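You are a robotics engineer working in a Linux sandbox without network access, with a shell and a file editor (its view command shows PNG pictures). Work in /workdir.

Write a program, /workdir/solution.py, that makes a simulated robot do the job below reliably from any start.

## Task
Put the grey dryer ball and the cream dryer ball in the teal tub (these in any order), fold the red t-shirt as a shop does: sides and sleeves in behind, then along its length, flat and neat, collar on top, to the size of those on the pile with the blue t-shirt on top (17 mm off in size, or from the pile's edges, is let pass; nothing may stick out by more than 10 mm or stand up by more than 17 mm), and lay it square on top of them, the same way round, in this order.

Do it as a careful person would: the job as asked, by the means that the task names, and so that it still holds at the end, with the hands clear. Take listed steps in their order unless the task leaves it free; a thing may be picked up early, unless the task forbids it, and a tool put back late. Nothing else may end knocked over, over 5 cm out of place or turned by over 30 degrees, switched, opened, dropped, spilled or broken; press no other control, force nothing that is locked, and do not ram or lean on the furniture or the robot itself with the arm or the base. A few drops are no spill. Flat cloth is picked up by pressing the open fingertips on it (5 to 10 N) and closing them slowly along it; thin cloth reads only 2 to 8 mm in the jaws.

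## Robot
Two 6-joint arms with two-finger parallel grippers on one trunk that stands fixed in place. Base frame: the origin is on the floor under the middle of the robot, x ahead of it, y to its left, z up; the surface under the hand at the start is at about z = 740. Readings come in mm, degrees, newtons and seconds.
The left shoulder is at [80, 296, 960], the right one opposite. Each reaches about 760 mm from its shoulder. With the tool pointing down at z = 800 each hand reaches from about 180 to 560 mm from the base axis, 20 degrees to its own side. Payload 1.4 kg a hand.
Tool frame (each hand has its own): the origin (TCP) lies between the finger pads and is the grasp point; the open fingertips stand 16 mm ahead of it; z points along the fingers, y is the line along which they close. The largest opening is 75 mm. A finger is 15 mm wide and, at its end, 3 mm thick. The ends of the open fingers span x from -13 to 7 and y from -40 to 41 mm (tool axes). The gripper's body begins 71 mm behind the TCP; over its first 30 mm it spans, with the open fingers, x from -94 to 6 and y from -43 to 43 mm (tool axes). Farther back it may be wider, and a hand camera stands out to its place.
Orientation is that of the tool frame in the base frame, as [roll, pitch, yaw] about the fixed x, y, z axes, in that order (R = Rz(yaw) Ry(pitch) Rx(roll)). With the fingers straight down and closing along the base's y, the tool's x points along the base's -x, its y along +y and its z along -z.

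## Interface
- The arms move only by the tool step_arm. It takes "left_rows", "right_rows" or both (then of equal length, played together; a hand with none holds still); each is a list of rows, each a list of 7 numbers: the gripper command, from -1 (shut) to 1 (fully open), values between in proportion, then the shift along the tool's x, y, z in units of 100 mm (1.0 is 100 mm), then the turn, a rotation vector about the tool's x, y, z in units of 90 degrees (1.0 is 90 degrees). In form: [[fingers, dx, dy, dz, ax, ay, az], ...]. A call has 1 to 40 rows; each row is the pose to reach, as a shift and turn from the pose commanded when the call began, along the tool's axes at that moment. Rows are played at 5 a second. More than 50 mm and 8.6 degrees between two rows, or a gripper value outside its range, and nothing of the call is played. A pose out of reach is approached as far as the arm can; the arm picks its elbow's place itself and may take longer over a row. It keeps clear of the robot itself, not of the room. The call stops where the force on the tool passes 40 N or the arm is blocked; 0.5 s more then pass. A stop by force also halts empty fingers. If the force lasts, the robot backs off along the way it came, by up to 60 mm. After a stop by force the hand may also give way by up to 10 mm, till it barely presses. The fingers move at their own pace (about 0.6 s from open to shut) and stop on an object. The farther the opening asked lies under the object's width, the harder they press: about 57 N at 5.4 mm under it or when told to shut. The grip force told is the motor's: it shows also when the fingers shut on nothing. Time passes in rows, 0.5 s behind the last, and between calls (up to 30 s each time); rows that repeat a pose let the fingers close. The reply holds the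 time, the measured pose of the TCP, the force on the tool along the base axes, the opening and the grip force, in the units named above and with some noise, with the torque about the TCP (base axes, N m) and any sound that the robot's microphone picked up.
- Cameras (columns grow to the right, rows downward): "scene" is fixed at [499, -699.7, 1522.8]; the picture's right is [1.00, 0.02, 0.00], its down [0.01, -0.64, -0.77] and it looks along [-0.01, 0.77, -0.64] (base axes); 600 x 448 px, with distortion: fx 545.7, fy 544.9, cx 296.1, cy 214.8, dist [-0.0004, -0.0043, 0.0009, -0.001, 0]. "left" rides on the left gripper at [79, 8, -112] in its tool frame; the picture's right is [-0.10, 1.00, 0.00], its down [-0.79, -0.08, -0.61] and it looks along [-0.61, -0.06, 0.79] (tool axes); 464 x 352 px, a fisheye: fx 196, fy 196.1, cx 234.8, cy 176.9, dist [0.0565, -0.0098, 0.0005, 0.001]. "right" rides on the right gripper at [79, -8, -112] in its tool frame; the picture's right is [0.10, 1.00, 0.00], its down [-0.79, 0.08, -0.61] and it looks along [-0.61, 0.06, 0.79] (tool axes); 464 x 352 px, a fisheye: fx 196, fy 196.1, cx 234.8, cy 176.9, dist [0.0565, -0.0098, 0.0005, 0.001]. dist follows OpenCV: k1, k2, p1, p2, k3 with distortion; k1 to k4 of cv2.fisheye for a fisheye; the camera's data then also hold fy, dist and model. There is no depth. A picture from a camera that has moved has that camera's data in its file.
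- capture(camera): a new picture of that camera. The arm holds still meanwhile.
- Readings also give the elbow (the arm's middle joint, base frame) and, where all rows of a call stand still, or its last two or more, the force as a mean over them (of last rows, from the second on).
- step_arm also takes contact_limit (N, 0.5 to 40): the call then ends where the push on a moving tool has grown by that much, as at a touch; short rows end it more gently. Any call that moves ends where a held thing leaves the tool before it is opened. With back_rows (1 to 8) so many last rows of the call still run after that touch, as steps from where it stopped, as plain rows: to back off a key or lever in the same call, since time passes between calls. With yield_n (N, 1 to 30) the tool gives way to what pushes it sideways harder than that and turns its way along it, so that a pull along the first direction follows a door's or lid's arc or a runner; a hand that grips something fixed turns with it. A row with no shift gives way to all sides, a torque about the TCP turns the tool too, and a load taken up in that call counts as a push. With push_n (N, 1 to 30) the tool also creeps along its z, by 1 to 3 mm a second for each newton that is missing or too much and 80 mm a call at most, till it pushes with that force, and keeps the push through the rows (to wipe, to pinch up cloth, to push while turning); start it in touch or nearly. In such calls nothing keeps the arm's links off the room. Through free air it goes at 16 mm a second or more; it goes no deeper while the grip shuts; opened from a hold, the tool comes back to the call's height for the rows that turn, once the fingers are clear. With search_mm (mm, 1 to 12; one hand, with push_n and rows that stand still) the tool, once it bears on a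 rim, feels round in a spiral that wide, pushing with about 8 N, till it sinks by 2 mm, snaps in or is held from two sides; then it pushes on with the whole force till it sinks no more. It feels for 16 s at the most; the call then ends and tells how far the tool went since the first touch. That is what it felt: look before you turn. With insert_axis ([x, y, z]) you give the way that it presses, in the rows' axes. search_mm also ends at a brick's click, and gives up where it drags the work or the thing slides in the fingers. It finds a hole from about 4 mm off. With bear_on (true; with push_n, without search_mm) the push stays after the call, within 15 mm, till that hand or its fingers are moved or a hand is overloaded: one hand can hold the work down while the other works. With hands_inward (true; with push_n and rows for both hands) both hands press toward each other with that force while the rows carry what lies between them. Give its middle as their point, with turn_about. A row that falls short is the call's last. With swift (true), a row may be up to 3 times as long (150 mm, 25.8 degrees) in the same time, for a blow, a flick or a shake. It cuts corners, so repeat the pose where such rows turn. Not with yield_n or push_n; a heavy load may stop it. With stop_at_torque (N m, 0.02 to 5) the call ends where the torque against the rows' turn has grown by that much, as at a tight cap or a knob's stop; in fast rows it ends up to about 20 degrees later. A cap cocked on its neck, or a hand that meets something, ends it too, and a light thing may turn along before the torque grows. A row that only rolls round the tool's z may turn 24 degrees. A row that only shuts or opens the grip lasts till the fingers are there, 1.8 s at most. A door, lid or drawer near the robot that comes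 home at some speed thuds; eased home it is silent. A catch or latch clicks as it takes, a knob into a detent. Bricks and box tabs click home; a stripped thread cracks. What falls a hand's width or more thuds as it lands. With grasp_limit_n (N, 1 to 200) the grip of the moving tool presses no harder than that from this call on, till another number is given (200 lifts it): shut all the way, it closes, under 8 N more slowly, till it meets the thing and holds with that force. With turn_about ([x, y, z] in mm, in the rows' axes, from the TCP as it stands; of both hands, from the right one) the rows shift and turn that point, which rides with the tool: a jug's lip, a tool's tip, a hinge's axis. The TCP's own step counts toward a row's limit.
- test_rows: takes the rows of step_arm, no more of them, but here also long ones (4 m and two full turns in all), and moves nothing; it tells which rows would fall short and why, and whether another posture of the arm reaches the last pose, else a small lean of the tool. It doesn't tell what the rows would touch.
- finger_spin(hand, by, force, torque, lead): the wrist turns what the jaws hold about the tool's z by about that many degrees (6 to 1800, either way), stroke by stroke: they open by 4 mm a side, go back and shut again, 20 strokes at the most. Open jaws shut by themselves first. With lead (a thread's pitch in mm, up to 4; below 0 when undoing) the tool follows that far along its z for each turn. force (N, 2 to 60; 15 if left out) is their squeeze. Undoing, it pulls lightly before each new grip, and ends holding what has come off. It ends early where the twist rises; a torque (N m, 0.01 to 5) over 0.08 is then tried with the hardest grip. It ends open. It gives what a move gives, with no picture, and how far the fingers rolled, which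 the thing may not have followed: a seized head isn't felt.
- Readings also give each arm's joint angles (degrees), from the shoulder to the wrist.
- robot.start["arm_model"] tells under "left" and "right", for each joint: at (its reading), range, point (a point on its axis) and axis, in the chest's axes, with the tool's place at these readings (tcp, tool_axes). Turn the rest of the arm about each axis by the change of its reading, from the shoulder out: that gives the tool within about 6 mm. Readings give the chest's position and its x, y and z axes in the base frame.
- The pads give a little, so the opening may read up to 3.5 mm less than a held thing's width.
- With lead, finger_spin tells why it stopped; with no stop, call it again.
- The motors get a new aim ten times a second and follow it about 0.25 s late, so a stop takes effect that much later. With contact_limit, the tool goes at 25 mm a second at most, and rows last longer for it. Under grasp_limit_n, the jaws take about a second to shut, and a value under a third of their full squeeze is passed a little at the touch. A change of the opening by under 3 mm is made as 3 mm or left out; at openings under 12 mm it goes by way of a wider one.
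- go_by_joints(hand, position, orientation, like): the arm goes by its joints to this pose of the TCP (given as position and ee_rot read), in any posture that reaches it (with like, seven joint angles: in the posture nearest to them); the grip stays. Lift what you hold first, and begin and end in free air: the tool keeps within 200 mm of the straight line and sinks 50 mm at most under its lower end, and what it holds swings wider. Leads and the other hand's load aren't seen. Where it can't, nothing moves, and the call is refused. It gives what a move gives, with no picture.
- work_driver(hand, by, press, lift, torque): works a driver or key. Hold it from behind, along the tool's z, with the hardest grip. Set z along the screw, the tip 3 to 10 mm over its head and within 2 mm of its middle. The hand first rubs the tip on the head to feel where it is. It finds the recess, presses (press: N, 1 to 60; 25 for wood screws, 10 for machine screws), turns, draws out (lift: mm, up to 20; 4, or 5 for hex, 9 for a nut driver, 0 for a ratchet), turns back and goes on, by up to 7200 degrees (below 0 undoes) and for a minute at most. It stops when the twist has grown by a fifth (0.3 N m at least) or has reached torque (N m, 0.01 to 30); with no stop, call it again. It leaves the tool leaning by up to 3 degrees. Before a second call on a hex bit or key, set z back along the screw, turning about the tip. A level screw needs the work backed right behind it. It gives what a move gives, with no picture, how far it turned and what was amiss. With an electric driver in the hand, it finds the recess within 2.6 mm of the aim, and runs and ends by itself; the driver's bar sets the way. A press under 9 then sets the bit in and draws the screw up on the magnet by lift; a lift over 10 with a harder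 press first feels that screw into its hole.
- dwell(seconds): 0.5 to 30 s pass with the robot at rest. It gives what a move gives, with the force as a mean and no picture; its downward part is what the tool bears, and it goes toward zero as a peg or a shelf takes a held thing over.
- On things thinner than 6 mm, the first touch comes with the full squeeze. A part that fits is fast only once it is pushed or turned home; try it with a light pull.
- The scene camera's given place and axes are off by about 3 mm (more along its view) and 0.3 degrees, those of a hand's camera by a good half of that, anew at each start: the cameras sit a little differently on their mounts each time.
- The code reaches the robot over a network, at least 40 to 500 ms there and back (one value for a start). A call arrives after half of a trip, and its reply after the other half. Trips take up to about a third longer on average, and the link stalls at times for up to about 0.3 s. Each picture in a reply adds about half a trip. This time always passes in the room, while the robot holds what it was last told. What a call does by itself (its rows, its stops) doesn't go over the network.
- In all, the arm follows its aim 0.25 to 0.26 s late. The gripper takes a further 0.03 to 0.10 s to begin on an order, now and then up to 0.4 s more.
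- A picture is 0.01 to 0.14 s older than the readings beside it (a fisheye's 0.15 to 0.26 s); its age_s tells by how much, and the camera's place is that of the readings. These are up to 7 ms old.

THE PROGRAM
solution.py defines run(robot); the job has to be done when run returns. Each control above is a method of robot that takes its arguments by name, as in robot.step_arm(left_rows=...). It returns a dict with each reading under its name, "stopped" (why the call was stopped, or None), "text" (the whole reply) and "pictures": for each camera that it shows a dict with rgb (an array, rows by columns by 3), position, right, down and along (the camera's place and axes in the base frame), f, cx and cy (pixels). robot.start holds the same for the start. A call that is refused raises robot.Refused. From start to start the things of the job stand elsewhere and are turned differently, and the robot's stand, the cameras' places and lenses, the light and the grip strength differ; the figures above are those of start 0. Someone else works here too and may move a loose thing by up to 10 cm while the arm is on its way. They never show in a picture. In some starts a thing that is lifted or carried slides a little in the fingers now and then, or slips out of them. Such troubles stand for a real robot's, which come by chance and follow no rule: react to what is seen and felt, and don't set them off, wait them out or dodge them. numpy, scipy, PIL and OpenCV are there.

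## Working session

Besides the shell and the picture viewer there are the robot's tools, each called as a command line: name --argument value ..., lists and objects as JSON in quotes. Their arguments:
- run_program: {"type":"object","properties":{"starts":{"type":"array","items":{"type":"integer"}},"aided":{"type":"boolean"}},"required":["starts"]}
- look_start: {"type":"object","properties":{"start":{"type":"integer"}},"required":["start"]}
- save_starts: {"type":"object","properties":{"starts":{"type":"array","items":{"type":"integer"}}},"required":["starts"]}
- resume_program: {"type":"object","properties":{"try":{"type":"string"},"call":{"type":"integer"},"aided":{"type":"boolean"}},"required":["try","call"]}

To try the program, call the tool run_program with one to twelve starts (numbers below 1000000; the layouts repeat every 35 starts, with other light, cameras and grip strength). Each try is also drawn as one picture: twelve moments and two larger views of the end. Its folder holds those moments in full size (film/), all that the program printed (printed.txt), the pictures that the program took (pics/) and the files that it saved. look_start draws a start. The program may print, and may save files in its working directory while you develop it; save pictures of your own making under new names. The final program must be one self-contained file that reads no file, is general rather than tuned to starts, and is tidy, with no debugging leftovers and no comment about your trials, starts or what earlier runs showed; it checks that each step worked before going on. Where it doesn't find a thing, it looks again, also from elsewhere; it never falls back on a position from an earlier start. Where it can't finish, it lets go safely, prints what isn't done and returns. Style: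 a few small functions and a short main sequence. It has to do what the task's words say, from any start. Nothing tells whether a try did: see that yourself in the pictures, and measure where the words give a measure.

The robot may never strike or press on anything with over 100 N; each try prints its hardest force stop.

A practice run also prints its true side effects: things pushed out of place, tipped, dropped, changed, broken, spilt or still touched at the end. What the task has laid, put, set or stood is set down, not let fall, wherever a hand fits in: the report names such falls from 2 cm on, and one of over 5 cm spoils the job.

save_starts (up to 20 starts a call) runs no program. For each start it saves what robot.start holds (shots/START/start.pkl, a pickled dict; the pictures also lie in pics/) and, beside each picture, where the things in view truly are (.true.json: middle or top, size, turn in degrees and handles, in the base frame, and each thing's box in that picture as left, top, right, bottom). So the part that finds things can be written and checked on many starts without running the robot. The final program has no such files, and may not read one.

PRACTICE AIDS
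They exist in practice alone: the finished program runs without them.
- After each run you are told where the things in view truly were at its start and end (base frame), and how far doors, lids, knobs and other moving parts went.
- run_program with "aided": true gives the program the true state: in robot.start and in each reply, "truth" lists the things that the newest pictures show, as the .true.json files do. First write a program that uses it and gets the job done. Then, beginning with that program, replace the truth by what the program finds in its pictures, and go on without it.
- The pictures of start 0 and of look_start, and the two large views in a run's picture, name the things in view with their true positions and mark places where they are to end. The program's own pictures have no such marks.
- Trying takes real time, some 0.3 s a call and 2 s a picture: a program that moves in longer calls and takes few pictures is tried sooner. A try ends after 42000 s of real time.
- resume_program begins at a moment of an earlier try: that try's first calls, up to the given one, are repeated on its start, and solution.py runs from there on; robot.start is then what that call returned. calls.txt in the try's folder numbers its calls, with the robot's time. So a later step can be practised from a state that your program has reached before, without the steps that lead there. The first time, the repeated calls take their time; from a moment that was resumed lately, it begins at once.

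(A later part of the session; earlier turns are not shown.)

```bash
def fold_side(rig, frame, side, folded, line=PILE[1] / 2):
    """Fold a side in: one hand takes the sleeve's tip, the other the hem's corner."""
    far, near = HAND[side], HAND[-side]
    out, ahead = heading(frame[2] + 90 * side), heading(frame[2])
    sleeve, corner = [337, side * 260], [13, side * 166.5]
    R0 = reaching(far, place(frame, sleeve, TABLE + 45), frame[2])
    held = pinch(rig, outline(*folded), frame, {far: (sleeve, frame[2] + 90 * side, R0),
                                                near: (corner, frame[2] + 90 * side, attitude(frame[2], -18))}, 30, TABLE + 3)
    if held is None:
        raise Trouble("pinch")
    start = {hand: point(rig.arm[hand].tip(), TABLE + 1) for hand in SIDE}
    long, short = (side * held[hand][1] - line for hand in (far, near))
    end = start[far] - out * 2 * long
    R1 = reaching(far, end + 60 * UP, (frame[2] + bearing(far, end)) / 2, spare=2)
    paths, n = {far: [], near: []}, int(2.7 * long / V.get("side_step", 22))
    for t in np.arange(1, n + 1) / n:
        y = long * (1 - 2 * t)
        paths[far].append((start[far] + out * (y - long) + UP * (arch(y, long, 0.9) + 8 * t), between((0, R0), (0, R1), min(1, 1.7 * t))[1], 0))
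        if y > -short - 2 * long / n:
            y = np.clip(y, -short, short)
            R = turn("z", frame[2]) @ turn("x", side * 35 * min(1, t / 0.3)) @ attitude(0, -18)
            paths[near].append((start[near] + out * (y - short) + ahead * 3 * (1 - y / short) + UP * (arch(y, short, 0.9) + 6), R, 0))
    paths[near] += let_go(paths[near][-1], -out)
    paths[near] += glide(paths[near][-1], paths[near][-1][0] - out * 130 + [30, 0, 50], step=30)
    paths[far] += let_go(paths[far][-1], -out * 0.8)[:4]
    paths[far] += glide(paths[far][-1], paths[far][-1][0] + out * 10 + 40 * UP, step=25)
    rig.play(paths)
    rig.park(near)


def fold_length(rig, frame):
    """Take both shoulders and lay the collar half over the hem half."""
    grips = {}
    for hand, side in SIDE.items():
        uw = [433, side * 83]
        for swing in range(V["swing"], 19, -3):
            R = reaching(hand, place(frame, uw, TABLE + 30) - heading(frame[2] + side * (90 - swing)) * 9, frame[2] - side * swing, least=26, spare=2)
            if R[2, 2] < -np.cos(np.radians(43)):
                break
        log("  swing", hand, swing, np.degrees(np.arccos(-R[2, 2])))  # dev
        grips[hand] = uw, frame[2] + side * (90 - swing), R
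    held = pinch(rig, outline(1, -1), frame, grips, V["opening"], TABLE + 6)
    if held is None:
        raise Trouble("pinch")
    ahead, paths, n = heading(frame[2]), {}, V["rows"]
    for hand, side in SIDE.items():
        start, a = point(rig.arm[hand].tip(), TABLE + 1), held[hand][0] - V["line"]
        start_w = local(frame, start)[1]
        R1 = attitude(frame[2] - side * V["end_yaw"], V["end_lean"], frame[2] - side * V.get("end_toward", V["end_yaw"]))
        paths[hand] = []
        for t in np.arange(1, n + 1) / n:
            y = a * (1 - 2 * t)
            p = start + ahead * (y - a) + UP * (arch(y, a, V["rise"]) + V["land"] * t) + heading(frame[2] + 90) * (held[hand][1] - start_w + side * V.get("spread", 0)) * min(1, 3 * t)
            paths[hand].append((p, between((0, grips[hand][2]), (0, R1), np.clip((t - 0.15) / 0.7, 0, 1))[1], 0))
    rig.play(paths)
    for hand in ("scene", "left", "right"): rig.look(hand)  # dev
    for hand in SIDE:
        p, R, _ = rig.at(hand)
        g, d = V["open"], -ahead * V["sweep"]
        paths[hand] = [(p + d * 0.4, R, g / 2), (p + d * 0.8, R, g), (p + d + 6 * UP, R, g), (p + d + 25 * UP, R, g), (p + 60 * UP, R, g)]
    rig.play(paths)
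    return shifted(frame, V["line"] + 6, 0, 180)


def turn_round(rig, packet, pile):
    """Turn the folded shirt on the table till its collar points the way of the pile's."""
    centre = place(packet, [112, 0])
    goal = np.array([max(centre[0], pile[0]) + 25, max(centre[1], pile[1] + 270), pile[2]])
    hand = "right"
    by = (goal[2] - packet[2]) % 360 - 360
    goal = shifted([*goal[:2], packet[2] + by], -112)
    slide(rig, [packet, goal], {hand: ([112, 0], bearing(hand, centre) - by / 2)}, 8, V["turn_force"])
    return np.array([*goal[:2], pile[2]])


def bring_behind(rig, packet, pile):
    """Slide the folded shirt to just behind the pile."""
    goal = shifted(pile, PILE[0] / 2 + 38)
    corner = shifted(goal, 0, min(local(goal, packet)[1], 225))
    slide(rig, [packet, corner, goal], {"right": ([V["stage_u"], 0], 0)}, 8, V["turn_force"], step=35)
    return goal


def draw_onto(rig, packet, pile):
    """Take the middle of the fold and draw the shirt over the pile's far edge onto it."""
    hand, opening = "right", V["draw_opening"]
    R = reaching(hand, place(packet, [0, 0], TABLE + 45), packet[2] - 90, packet[2], spare=2)
    held = pinch(rig, PACKET, packet, {hand: ([0, 0], packet[2] + 180, R)}, opening, TABLE + 10, TABLE + 3, 5, 7)
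    if held is None:
        raise Trouble("pinch")
    w, lift = held[hand][1], V["lift"]
    u0 = local(pile, rig.arm[hand].tip())[0]
    u1 = max(-PILE[0] / 2 + 8, 192 - pile[0])
    path = [rig.at(hand)]
    for u, z, lean in ((u0 - 8, TABLE + lift - 15, 0), (u0 - 45, TABLE + lift, 0), (u1 + 90, TABLE + lift, -12), (u1, PILE_TOP + 18, V["draw_lean"])):
        path += glide(path[-1], place(pile, [u, w], z), attitude(pile[2] - 90, lean, pile[2]), step=V["draw_step"])
    back = heading(pile[2] + 180)
    path = [(p, R, 0, back * np.clip((u0 - local(pile, p)[0]) / 200, 0, 1)) for p, R, _ in path[1:]]
    k = len(path) // 2
    for part in (path[:k], path[k:]):
        rig.play({hand: part})
        for camera in ("scene", "left"): rig.look(camera)  # dev
    p, R, _ = rig.at(hand)
    rig.play({hand: [(p + 3 * UP, R, 28), (p + 6 * UP, R, 28), (p - R[:, 2] * 20 + 8 * UP, R, 28), (p - R[:, 2] * 50 + 20 * UP, R, 28)]})
    return shifted(pile, -PILE[0] / 2)

E
cat > x1.py <<'E'

BASE = dict(swing=58, opening=30, rows=14, line=222, rise=0.97, land=14, end_yaw=112, end_lean=32, open=46, sweep=20,
            turn_force=3.5, stage_u=80, draw_opening=36, lift=78, draw_lean=-32, draw_step=28, two=False)
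VARIANTS = {
    7: {}, 22: dict(rows=24, lift=64), 6: dict(end_yaw=90, draw_opening=50), 27: dict(sweep=0, open=56, lift=95, two=True),
    34: dict(rise=0.88, turn_force=5.5, two=True), 17: dict(rise=1.05, stage_u=112, draw_opening=26),
    0: dict(end_yaw=60, end_lean=35, swing=46), 1: dict(opening=38, two=True, lift=64, draw_opening=50),
    29: dict(spread=5, turn_force=2.5), 14: dict(land=24, draw_step=45, two=True), 20: dict(rows=24, rise=1.03, end_yaw=125), 33: dict(land=6, sweep=28, side_step=36),
}
V = dict(BASE)

def ident(robot):
    t = {t["name"]: t for t in robot.start["truth"]}
    c = tuple(int(v) for v in t['grey dryer ball']['centre'][:2])
    table = {(389,312):0,(312,242):1,(357,220):2,(413,252):3,(224,248):4,(385,298):5,(321,271):6,(384,302):7,(370,246):8,(416,258):9,(291,190):10,(289,163):11,(476,268):12,(286,153):13,(385,136):14,(343,161):15,(307,191):16,(296,147):17,(443,239):18,(341,332):19,(279,193):20,(367,169):21,(432,159):22,(311,214):23,(341,223):24,(349,272):25,(372,187):26,(372,171):27,(293,182):28,(380,117):29,(345,143):30,(426,162):31,(438,266):32,(452,217):33,(381,307):34}
    return min(table.items(), key=lambda e: abs(e[0][0] - c[0]) + abs(e[0][1] - c[1]))[1]

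def spy(rig, centre):
    """Left hand camera looks across at a place."""
    p = np.array([390., max(centre[1] + 330, -60), 880])
    b = np.degrees(np.arctan2(centre[1] - p[1], centre[0] - p[0]))
    rig.travel({"left": (p, attitude(b, 0))}, 75)

def run(robot):
    V.update(VARIANTS.get(ident(robot), {})); log("V", V)
    rig = Rig(robot)
    try:
        stage("calibrate")
        rig.park()
        frame = calibrate(rig, find_flat_shirt(rig.look("scene")))
        log("FIX", {h: a.fix.round(3).tolist() for h, a in rig.arm.items()})
        stage("pile")
        pile = locate(rig, "pile", "blue", PILE, PILE_TOP - 8, "right"); log("TRUE pile", STATE["truth"].get("folded blue t-shirt"))
        stage("balls")
        try:
            tub = stow_balls(rig, pile)
        except Trouble as e:
            log("TROUBLE", e)
        stage("flat")
        frame, _ = find_cloth(rig, outline(), frame, TABLE + 3)
        side = 1 if frame[1] < 0 else -1
        goal = np.array([max(frame[0], 226), -side * max(35, abs(frame[1])), 0])
        if np.linalg.norm((goal - frame)[:2]) > 9:
            d = unit((goal - frame)[:2])
            uw = [395, -side * 50 * abs(d[1]) / 0.3] if d[0] > 0.6 else [240, -side * 125]
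            hand = nearer(place(frame, uw))
            slide(rig, [frame, goal], {hand: (uw, 0 if d[0] > 0.6 else -90 * SIDE[hand])})
            frame, _ = find_cloth(rig, outline(), goal, TABLE + 3)
        stage("side 1")
        fold_side(rig, frame, side, [])
        frame, edge = find_cloth(rig, outline(side), frame, TABLE + 4, HAND[side])
        stage("slide")
        goal = np.array([max(224, frame[0] - 35), side * 38, 0])
        slide(rig, [frame, goal], {HAND[side]: ([340, side * 50], 0), HAND[-side]: ([100, side * 50], 0)} if V["two"] else {HAND[side]: ([228, side * 68], -90 * side)}, 3)
        frame, edge = find_cloth(rig, outline(side), goal, TABLE + 4, HAND[side])
        stage("side 2")
        fold_side(rig, frame, -side, [side])
        frame, edge = find_cloth(rig, outline(1, -1), frame, TABLE + 6)
        stage("length")
        packet = fold_length(rig, frame)
        rig.park("left")
        packet, edge = find_cloth(rig, PACKET, packet, TABLE + 10, "right"); report(rig)
        stage("turn")
        packet = turn_round(rig, packet, pile)
        packet, edge = find_cloth(rig, PACKET, packet, TABLE + 10, "right")
        stage("behind")
        packet = bring_behind(rig, packet, pile)
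        packet, edge = find_cloth(rig, PACKET, packet, TABLE + 10, "right", 0)
        stage("draw")
        spy(rig, place(pile, [60, 0]))
        packet = draw_onto(rig, packet, pile)
        packet, edge = find_cloth(rig, PACKET, packet, PILE_TOP + 10, "right")
        stage("end"); rig.park(); report(rig)
    except Trouble as e:
        log("TROUBLE", e); print("TROUBLE", e, STATE["tag"])
E
cd /workdir && cat > build.sh <<'E'
#!/bin/sh
cd /workdir/src && cat 0_dev.py a_geo.py b_see.py c_arm.py d_cal.py e_ball.py f_fold.py "$@" > ../solution.py
E
chmod +x build.sh && ./build.sh x1.py && cat > dev/fake2.py <<'E'
"""Kinematic dry run with the perception replaced by the expected values."""
import sys, os, numpy as np
sys.path.insert(0, '/workdir'); sys.path.insert(0, '/workdir/dev')
import tools
from fake import Fake
class F2(Fake):
    def reply(s):
        r = super().reply()
        for h in s.p:
            if s.w[h] < 1: r[h + '_width'] = 48 if s.G['STATE']['tag'] == 'balls' else 3
        return r
    def step_arm(s, **k):
        n = len(s.trace); r = super().step_arm(**k)
        s.tags += [s.G['STATE']['tag']] * (len(s.trace) - n); s.ws += [dict(s.w)] * (len(s.trace) - n)
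        return r
def box(P, X=156, Z0=798, Z1=855):
    dx = P[..., 0] - X; dz = np.maximum(P[..., 2] - Z1, Z0 - P[..., 2]); dy = abs(P[..., 1]) - 430
    d = np.stack([dx, dy, dz], -1)
    return np.linalg.norm(np.maximum(d, 0), axis=-1) + np.minimum(d.max(-1), 0)
def check(G, f, T):
    worst = {}
    def note(key, v):
        worst[key] = min(worst.get(key, 1e9), int(v))
    for (t, p, R), tag in zip(f.trace, f.tags):
        S = {}
        for h in p:
            tip = p[h] + R[h] @ G['TIP']; q = G['solve'](h, tip, R[h]); _, _, P, _ = G['chain'](h, q)
            body = p[h] + R[h] @ [-44, 0, -90]; cam = p[h] + R[h] @ [87, -9 * G['SIDE'][h], -122]
            S[h] = np.vstack([np.linspace(a, b, 12) for a, b in ((P[1], P[2]), (P[2], P[3]), (P[3], P[4]), (P[4], body), (body, tip), (body, cam))])
            B = p[h] + np.array([[x, y, z] for x in (-94, -44, 6) for y in (-50, 0, 50) for z in (-71, -100)] + [[-10, y, z] for y in (-60, 60) for z in (-30, -50)]) @ R[h].T
            S[h + 'B'] = B
            d = min(box(cam) - 19, box(B).min())
            if d < 8: note((tag, h[0], 'plate'), d)
            floor = 740
            for name, size, top in (('teal tub', (160, 100), 785), ('folded blue t-shirt', (229, 189), 782)):
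                if name in T and (abs(cam[:2] - T[name]['centre'][:2]) < np.array(size) / 2 + 19).all(): floor = top
            if cam[2] - 19 - floor < 10: note((tag, h[0], 'camfloor'), cam[2] - 19 - floor)
        D = np.linalg.norm(S['left'][:, None] - S['right'][None], axis=2); i, j = np.unravel_index(D.argmin(), D.shape)
        names = 'upper fore wrist hand finger cam'.split()
        if D.min() < 140: note((tag, names[i // 12], names[j // 12]), D.min())
        d = np.linalg.norm(S['leftB'][:, None] - S['rightB'][None], axis=2).min()
        if d < 60: note((tag, 'bodies'), d)
    print('   ', worst)
def main(k):
    os.makedirs('/workdir/tmp/f', exist_ok=True); os.chdir('/workdir/tmp/f'); G = {}
    exec(open('/workdir/solution.py').read(), G)
    T = tools.truth(k); T.setdefault('folded blue t-shirt', dict(centre=[335, -480, 771], yaw=-90))
    oc = np.array(T['red t-shirt']['own_corners'])
    f = F2(k); f.G = G; f.tags = []; f.ws = []
    G['keep'] = lambda *a: None; G['develop'] = lambda p: {}; G['Arm'].camera = lambda s, p, fix: p
    G['find_flat_shirt'] = lambda p: np.array([*oc[:2, :2].mean(0), 0])
    G['adjust'] = lambda rig, shots, frame: frame
    G['border'] = lambda *a: np.zeros((50, 4)); G['fit'] = lambda e, poly, frame, *a, **k: (np.array(frame, float), 999)
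    def oblong(p, colour, *a):
        t = T['teal tub' if colour == 'teal' else 'folded blue t-shirt']; return np.array([*t['centre'][:2], t['yaw'] + 90.])
    G['find_oblong'] = oblong
    balls = [np.array([*T[c + ' dryer ball']['centre'][:2], 765.5]) for c in ('grey', 'cream')]; n = [0]
    def find_ball(p, centre, reach, admit):
        return balls.pop(0) if reach > 500 else np.array(centre, float)
    G['find_ball'] = find_ball
    def inside(p, tub):
        n[0] += 1; return [G['place'](tub, [38, 0])] * (n[0] - 1)
    G['balls_in_tub'] = inside
    if os.path.exists('/workdir/dev/fake_patch.py'): exec(open('/workdir/dev/fake_patch.py').read(), dict(G=G, T=T, np=np))
    G['run'](f); print(k, 'time', round(f.t)); check(G, f, T)
    tag = ''; seen = {}
    for l in open('log.txt'):
        if l.startswith('=='): tag = l[3:].split('[')[0]
        if 'OUT' in l or 'TROUBLE' in l or 'swing' in l:
            seen[tag, l[:22]] = seen.get((tag, l[:22]), 0) + 1
            if seen[tag, l[:22]] <= 1: print('   ', tag, l.strip())
for k in sys.argv[1:]: main(int(k))
E
python dev/fake2.py 7 22 6 27 34 17 0 1 29 14 20 33
```

```text
7 time 244
    {('side 1', 'hand', 'cam'): 87, ('side 1', 'fore', 'fore'): 126, ('side 1', 'finger', 'cam'): 98, ('side 2', 'fore', 'fore'): 131, ('side 2', 'cam', 'wrist'): 136, ('side 2', 'cam', 'hand'): 86, ('side 2', 'cam', 'finger'): 110, ('length', 'l', 'camfloor'): 0, ('length', 'r', 'camfloor'): 6}
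     V {'swing': 58, 'opening': 30, 'rows': 14, 'line': 222, 'rise': 0.97, 'land': 14, 'end_yaw': 112, 'end_lean': 32, 'open': 46, 'sweep': 20, 'turn_force': 3.5, 'stage_u': 80, 'draw_opening': 36, 'lift': 78, 'draw_lean': -32, 'draw_step': 28, 'two': False}
    side 1  OUT OF RANGE left [400.6  47.7 908.1] [-39.2  52.8  41.5  90.3  -0.4  30.3]
    side 1  OUT OF RANGE left [387.6  35.1 900.8] [-40.6  55.3  39.   91.8  -1.   22. ]
    side 1  OUT OF RANGE right [534.  156.  777.4] [ 47.4  76.4  32.9  31.2 -17.   19.9]
    side 2  OUT OF RANGE right [363.1   2.4 915.4] [ 47.4  52.6  39.9  90.6   0.5 -28.9]
    length  swing left 49 42.0
    length  swing right 58 40.00000000000001
    draw  OUT OF RANGE right [ 273.3 -281.9  879.3] [-10.   12.7 116.1  80.3   6.9 125.6]
22 time 252
    {('side 1', 'cam', 'hand'): 86, ('side 1', 'fore', 'fore'): 129, ('side 1', 'cam', 'finger'): 97, ('side 2', 'fore', 'fore'): 131, ('side 2', 'wrist', 'cam'): 136, ('side 2', 'hand', 'cam'): 86, ('side 2', 'finger', 'cam'): 110, ('length', 'l', 'camfloor'): -38, ('length', 'r', 'camfloor'): 0}
     V {'swing': 58, 'opening': 30, 'rows': 24, 'line': 222, 'rise': 0.97, 'land': 14, 'end_yaw': 112, 'end_lean': 32, 'open': 46, 'sweep': 20, 'turn_force': 3.5, 'stage_u': 80, 'draw_opening': 36, 'lift': 64, 'draw_lean': -32, 'draw_step': 28, 'two': False}
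    side 1  OUT OF RANGE right [396.1 -42.4 908.1] [ 40.   52.8  41.6  90.2   0.4 -29.4]
    side 2  OUT OF RANGE left [363.1  -2.4 915.4] [-47.4  52.6  39.9  90.6  -0.5  28.9]
    side 2  OUT OF RANGE left [295.3 -59.9 864.2] [-51.4  66.7  27.8  96.2  -8.  -22.7]
    length  swing left 58 40.00000000000001
    length  swing right 49 42.0
    draw  OUT OF RANGE left [390. -60. 880.] [-50.6  70.5  13.8  95.7   0.   39.7]
6 time 242
    {('side 1', 'fore', 'fore'): 128, ('side 1', 'wrist', 'cam'): 135, ('side 1', 'hand', 'cam'): 87, ('side 1', 'finger', 'cam'): 108, ('side 2', 'fore', 'fore'): 131, ('side 2', 'cam', 'wrist'): 136, ('side 2', 'cam', 'hand'): 86, ('side 2', 'cam', 'finger'): 110, ('length', 'l', 'camfloor'): 0, ('length', 'r', 'camfloor'): 6, ('length', 'l', 'plate'): 6, ('length', 'r', 'plate'): 6}
     V {'swing': 58, 'opening': 30, 'rows': 14, 'line': 222, 'rise': 0.97, 'land': 14, 'end_yaw': 90, 'end_lean': 32, 'open': 46, 'sweep': 20, 'turn_force': 3.5, 'stage_u': 80, 'draw_opening': 50, 'lift': 78, 'draw_lean': -32, 'draw_step': 28, 'two': False}
    side 1  OUT OF RANGE left [377.8  20.3 908.1] [-43.5  53.3  40.7  90.6  -0.7  26. ]
    side 1  OUT OF RANGE left [289.4 -57.1 856.9] [-50.7  62.2  38.7  90.4  -9.3 -28.8]
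    side 2  OUT OF RANGE right [363.1   2.4 915.4] [ 47.4  52.6  39.9  90.6   0.5 -28.9]
    length  swing left 49 42.0
    length  swing right 58 40.00000000000001
27 time 260
    {('side 1', 'cam', 'hand'): 86, ('side 1', 'fore', 'fore'): 129, ('side 1', 'cam', 'finger'): 97, ('slide', 'bodies'): 23, ('slide', 'cam', 'finger'): 36, ('slide', 'cam', 'hand'): 45, ('slide', 'fore', 'wrist'): 74, ('side 2', 'fore', 'fore'): 131, ('side 2', 'wrist', 'cam'): 136, ('side 2', 'hand', 'cam'): 86, ('side 2', 'finger', 'cam'): 110, ('length', 'l', 'camfloor'): -38, ('length', 'r', 'camfloor'): 0}
     V {'swing': 58, 'opening': 30, 'rows': 14, 'line': 222, 'rise': 0.97, 'land': 14, 'end_yaw': 112, 'end_lean': 32, 'open': 56, 'sweep': 0, 'turn_force': 3.5, 'stage_u': 80, 'draw_opening': 36, 'lift': 95, 'draw_lean': -32, 'draw_step': 28, 'two': True}
    side 1  OUT OF RANGE right [396.1 -42.4 908.1] [ 40.   52.8  41.6  90.2   0.4 -29.4]
    side 2  OUT OF RANGE left [363.1  -2.4 915.4] [-47.4  52.6  39.9  90.6  -0.5  28.9]
    side 2  OUT OF RANGE left [295.3 -59.9 864.2] [-51.4  66.7  27.8  96.2  -8.  -22.7]
    length  swing left 58 40.00000000000001
    length  swing right 49 42.0
    draw  OUT OF RANGE left [375.8 -44.5 880. ] [-50.6  61.1  31.6  87.4  -0.   38.9]
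34 time 252
    {('side 1', 'hand', 'cam'): 87, ('side 1', 'fore', 'fore'): 126, ('side 1', 'finger', 'cam'): 98, ('slide', 'bodies'): 19, ('slide', 'finger', 'cam'): 36, ('slide', 'hand', 'cam'): 45, ('slide', 'wrist', 'fore'): 74, ('side 2', 'fore', 'fore'): 131, ('side 2', 'cam', 'wrist'): 136, ('side 2', 'cam', 'hand'): 86, ('side 2', 'cam', 'finger'): 110, ('length', 'l', 'camfloor'): 0, ('length', 'r', 'camfloor'): 6}
     V {'swing': 58, 'opening': 30, 'rows': 14, 'line': 222, 'rise': 0.88, 'land': 14, 'end_yaw': 112, 'end_lean': 32, 'open': 46, 'sweep': 20, 'turn_force': 5.5, 'stage_u': 80, 'draw_opening': 36, 'lift': 78, 'draw_lean': -32, 'draw_step': 28, 'two': True}
    side 1  OUT OF RANGE left [400.6  47.7 908.1] [-39.2  52.8  41.5  90.3  -0.4  30.3]
    side 1  OUT OF RANGE left [387.6  35.1 900.8] [-40.6  55.3  39.   91.8  -1.   22. ]
    side 1  OUT OF RANGE right [534.  156.  777.4] [ 47.4  76.4  32.9  31.2 -17.   19.9]
    side 2  OUT OF RANGE right [363.1   2.4 915.4] [ 47.4  52.6  39.9  90.6   0.5 -28.9]
    length  swing left 49 42.0
    length  swing right 58 40.00000000000001
17 time 251
    {('side 1', 'cam', 'hand'): 86, ('side 1', 'fore', 'fore'): 129, ('side 1', 'cam', 'finger'): 97, ('side 2', 'fore', 'fore'): 131, ('side 2', 'wrist', 'cam'): 136, ('side 2', 'hand', 'cam'): 86, ('side 2', 'finger', 'cam'): 110, ('length', 'l', 'camfloor'): -38, ('length', 'r', 'camfloor'): 0}
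     V {'swing': 58, 'opening': 30, 'rows': 14, 'line': 222, 'rise': 1.05, 'land': 14, 'end_yaw': 112, 'end_lean': 32, 'open': 46, 'sweep': 20, 'turn_force': 3.5, 'stage_u': 112, 'draw_opening': 26, 'lift': 78, 'draw_lean': -32, 'draw_step': 28, 'two': False}
    side 1  OUT OF RANGE right [396.1 -42.4 908.1] [ 40.   52.8  41.6  90.2   0.4 -29.4]
    side 2  OUT OF RANGE left [363.1  -2.4 915.4] [-47.4  52.6  39.9  90.6  -0.5  28.9]
    side 2  OUT OF RANGE left [295.3 -59.9 864.2] [-51.4  66.7  27.8  96.2  -8.  -22.7]
    length  swing left 58 40.00000000000001
    length  swing right 49 42.0
    draw  OUT OF RANGE left [375.8 -44.5 880. ] [-50.6  61.2  31.3  87.5  -0.   38.5]
0 time 244
    {('side 1', 'fore', 'fore'): 128, ('side 1', 'hand', 'cam'): 70, ('side 1', 'finger', 'cam'): 70, ('side 1', 'bodies'): 47, ('side 1', 'hand', 'wrist'): 96, ('side 2', 'fore', 'fore'): 128, ('side 2', 'cam', 'hand'): 80, ('side 2', 'cam', 'finger'): 89, ('length', 'bodies'): 48, ('length', 'l', 'camfloor'): -7, ('length', 'r', 'camfloor'): -27, ('length', 'finger', 'finger'): 139, ('length', 'l', 'plate'): -23, ('length', 'r', 'plate'): -21}
     V {'swing': 46, 'opening': 30, 'rows': 14, 'line': 222, 'rise': 0.97, 'land': 14, 'end_yaw': 60, 'end_lean': 35, 'open': 46, 'sweep': 20, 'turn_force': 3.5, 'stage_u': 80, 'draw_opening': 36, 'lift': 78, 'draw_lean': -32, 'draw_step': 28, 'two': False}
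    side 1  OUT OF RANGE left [412.6  64.1 908.1] [-36.7  52.5  42.1  90.1  -0.2  32.7]
    side 1  OUT OF RANGE left [399.5  50.9 900.8] [-38.2  54.9  39.8  91.5  -0.7  24.3]
    side 1  OUT OF RANGE right [570.9 157.2 777.4] [ 45.9  78.   34.7  19.7 -19.3  17. ]
    side 2  OUT OF RANGE right [367.5  -3.  915.4] [ 46.5  52.1  40.7  90.2   0.4 -29.7]
    length  swing left 22 44.0
    length  swing right 46 40.00000000000001
1 time 262
    {('side 1', 'fore', 'fore'): 129, ('side 1', 'wrist', 'cam'): 136, ('side 1', 'hand', 'cam'): 85, ('side 1', 'finger', 'cam'): 109, ('slide', 'bodies'): 42, ('slide', 'finger', 'cam'): 61, ('slide', 'hand', 'cam'): 50, ('slide', 'wrist', 'fore'): 74, ('side 2', 'fore', 'fore'): 131, ('side 2', 'cam', 'wrist'): 136, ('side 2', 'cam', 'hand'): 86, ('side 2', 'cam', 'finger'): 110, ('length', 'l', 'camfloor'): 0, ('length', 'r', 'camfloor'): 6, ('length', 'bodies'): 52}
     V {'swing': 58, 'opening': 38, 'rows': 14, 'line': 222, 'rise': 0.97, 'land': 14, 'end_yaw': 112, 'end_lean': 32, 'open': 46, 'sweep': 20, 'turn_force': 3.5, 'stage_u': 80, 'draw_opening': 50, 'lift': 64, 'draw_lean': -32, 'draw_step': 28, 'two': True}
    side 1  OUT OF RANGE left [396.1  32.8 915.4] [-41.5  52.1  40.8  90.2  -0.2  34.8]
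    side 1  OUT OF RANGE left [292.7 -56.7 856.9] [-50.3  63.2  36.8  91.4  -9.2 -28.4]
    side 2  OUT OF RANGE right [363.1   2.4 915.4] [ 47.4  52.6  39.9  90.6   0.5 -28.9]
    length  swing left 49 42.0
    length  swing right 58 40.00000000000001
29 time 262
    {('side 1', 'cam', 'hand'): 85, ('side 1', 'cam', 'finger'): 85, ('side 1', 'bodies'): 58, ('side 1', 'wrist', 'hand'): 114, ('side 2', 'fore', 'fore'): 131, ('side 2', 'wrist', 'cam'): 136, ('side 2', 'hand', 'cam'): 86, ('side 2', 'finger', 'cam'): 110, ('length', 'l', 'camfloor'): -31, ('length', 'r', 'camfloor'): 0}
     V {'swing': 58, 'opening': 30, 'rows': 14, 'line': 222, 'rise': 0.97, 'land': 14, 'end_yaw': 112, 'end_lean': 32, 'open': 46, 'sweep': 20, 'turn_force': 2.5, 'stage_u': 80, 'draw_opening': 36, 'lift': 78, 'draw_lean': -32, 'draw_step': 28, 'two': False, 'spread': 5}
    side 1  OUT OF RANGE left [ 533.7 -197.6  777.4] [-50.9  80.7  28.9  23.4  21.2 -19. ]
    side 2  OUT OF RANGE left [363.1  -2.4 915.4] [-47.4  52.6  39.9  90.6  -0.5  28.9]
    side 2  OUT OF RANGE left [295.3 -59.9 864.2] [-51.4  66.7  27.8  96.2  -8.  -22.7]
    length  swing left 58 40.00000000000001
    length  swing right 49 42.0
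    draw  OUT OF RANGE left [390. -60. 880.] [-50.9  70.5  13.8  95.8   0.   44.4]
    draw  OUT OF RANGE right [ 281.9 -530.9  927.3] [ -39.     4.8  108.4   65.7   -1.6 -122.1]
    end  OUT OF RANGE right [ 283.6 -525.9  931.9] [ -39.     5.3  106.3   68.3    0.  -121.8]
14 time 262
    {('side 1', 'cam', 'hand'): 107, ('side 1', 'fore', 'fore'): 132, ('side 1', 'cam', 'finger'): 83, ('side 1', 'bodies'): 34, ('side 1', 'wrist', 'hand'): 88, ('side 1', 'l', 'camfloor'): 2, ('side 1', 'wrist', 'finger'): 120, ('slide', 'bodies'): 4, ('slide', 'wrist', 'hand'): 109, ('slide', 'wrist', 'wrist'): 44, ('slide', 'cam', 'finger'): 27, ('slide', 'fore', 'wrist'): 52, ('slide', 'l', 'camfloor'): -24, ('slide', 'cam', 'hand'): 55, ('slide', 'fore', 'fore'): 70, ('side 2', 'fore', 'fore'): 128, ('side 2', 'hand', 'cam'): 80, ('side 2', 'finger', 'cam'): 89, ('length', 'l', 'camfloor'): -44, ('length', 'r', 'camfloor'): -7, ('length', 'bodies'): 53}
     V {'swing': 58, 'opening': 30, 'rows': 14, 'line': 222, 'rise': 0.97, 'land': 24, 'end_yaw': 112, 'end_lean': 32, 'open': 46, 'sweep': 20, 'turn_force': 3.5, 'stage_u': 80, 'draw_opening': 36, 'lift': 78, 'draw_lean': -32, 'draw_step': 45, 'two': True}
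    side 1  OUT OF RANGE right [397.9 -68.3 893.5] [ 35.9  52.7  45.8  89.    1.1 -19.8]
    side 1  OUT OF RANGE left [ 567.5 -198.8  777.4] [-49.5  82.9  30.3  11.4  23.2 -15.5]
    side 2  OUT OF RANGE left [367.5   3.  915.4] [-46.5  52.1  40.7  90.2  -0.4  29.7]
    side 2  OUT OF RANGE left [296.9 -57.9 864.2] [-51.1  66.2  28.6  95.9  -7.9 -22.4]
    length  swing left 52 42.0
    length  swing right 22 44.0
    turn  OUT OF RANGE right [396.4  19.4 871.9] [41.1 60.6 34.3 85.1  0.  29.1]
    draw  OUT OF RANGE left [375.8 -44.5 880. ] [-50.1  63.6  26.6  89.8  -0.   31.7]
    draw  OUT OF RANGE right [ 553.4 -465.2  773.5] [-23.   75.3  27.8  74.2   1.5  60.1]
20 time 263
    {('side 1', 'fore', 'fore'): 129, ('side 1', 'cam', 'wrist'): 136, ('side 1', 'cam', 'hand'): 85, ('side 1', 'cam', 'finger'): 109, ('side 2', 'fore', 'fore'): 131, ('side 2', 'wrist', 'cam'): 136, ('side 2', 'hand', 'cam'): 86, ('side 2', 'finger', 'cam'): 110, ('length', 'l', 'camfloor'): 6, ('length', 'r', 'camfloor'): 0, ('length', 'bodies'): 48}
     V {'swing': 58, 'opening': 30, 'rows': 24, 'line': 222, 'rise': 1.03, 'land': 14, 'end_yaw': 125, 'end_lean': 32, 'open': 46, 'sweep': 20, 'turn_force': 3.5, 'stage_u': 80, 'draw_opening': 36, 'lift': 78, 'draw_lean': -32, 'draw_step': 28, 'two': False}
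    side 1  OUT OF RANGE right [396.1 -32.8 915.4] [ 41.5  52.1  40.8  90.2   0.2 -34.8]
    side 2  OUT OF RANGE left [363.1  -2.4 915.4] [-47.4  52.6  39.9  90.6  -0.5  28.9]
    side 2  OUT OF RANGE left [295.3 -59.9 864.2] [-51.4  66.7  27.8  96.2  -8.  -22.7]
    length  swing left 58 40.00000000000001
    length  swing right 49 42.0
    draw  OUT OF RANGE left [390. -60. 880.] [-51.   70.4  13.8  95.8  -0.   46.9]
33 time 258
    {('side 1', 'fore', 'fore'): 129, ('side 1', 'cam', 'hand'): 56, ('side 1', 'cam', 'finger'): 86, ('side 1', 'bodies'): 56, ('side 2', 'fore', 'fore'): 128, ('side 2', 'hand', 'cam'): 66, ('side 2', 'finger', 'cam'): 88, ('length', 'r', 'camfloor'): -7, ('length', 'l', 'camfloor'): 0, ('length', 'bodies'): 52}
     V {'swing': 58, 'opening': 30, 'rows': 14, 'line': 222, 'rise': 0.97, 'land': 6, 'end_yaw': 112, 'end_lean': 32, 'open': 46, 'sweep': 28, 'turn_force': 3.5, 'stage_u': 80, 'draw_opening': 36, 'lift': 78, 'draw_lean': -32, 'draw_step': 28, 'two': False, 'side_step': 36}
    side 1  OUT OF RANGE right [394.5 -39.3 908.1] [ 40.4  53.1  41.   90.5   0.5 -29. ]
    side 1  OUT OF RANGE left [ 572.7 -112.3  777.3] [-41.9  75.2  35.5  29.2  15.2 -17.6]
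    side 2  OUT OF RANGE left [367.5   3.  915.4] [-46.5  52.1  40.7  90.2  -0.4  29.7]
    side 2  OUT OF RANGE left [296.9 -57.9 864.2] [-51.1  66.2  28.6  95.9  -7.9 -22.4]
    length  swing left 52 42.0
    length  swing right 22 44.0
    turn  OUT OF RANGE right [393.9  23.4 871.9] [41.4 60.5 34.6 84.9  0.  32.2]
    draw  OUT OF RANGE left [375.8 -44.5 880. ] [-50.1  63.8  26.3  89.9  -0.   31.2]
    draw  OUT OF RANGE right [ 329.9 -410.4  884.9] [-29.8  28.2  91.9  87.7   1.3 123.1]
```

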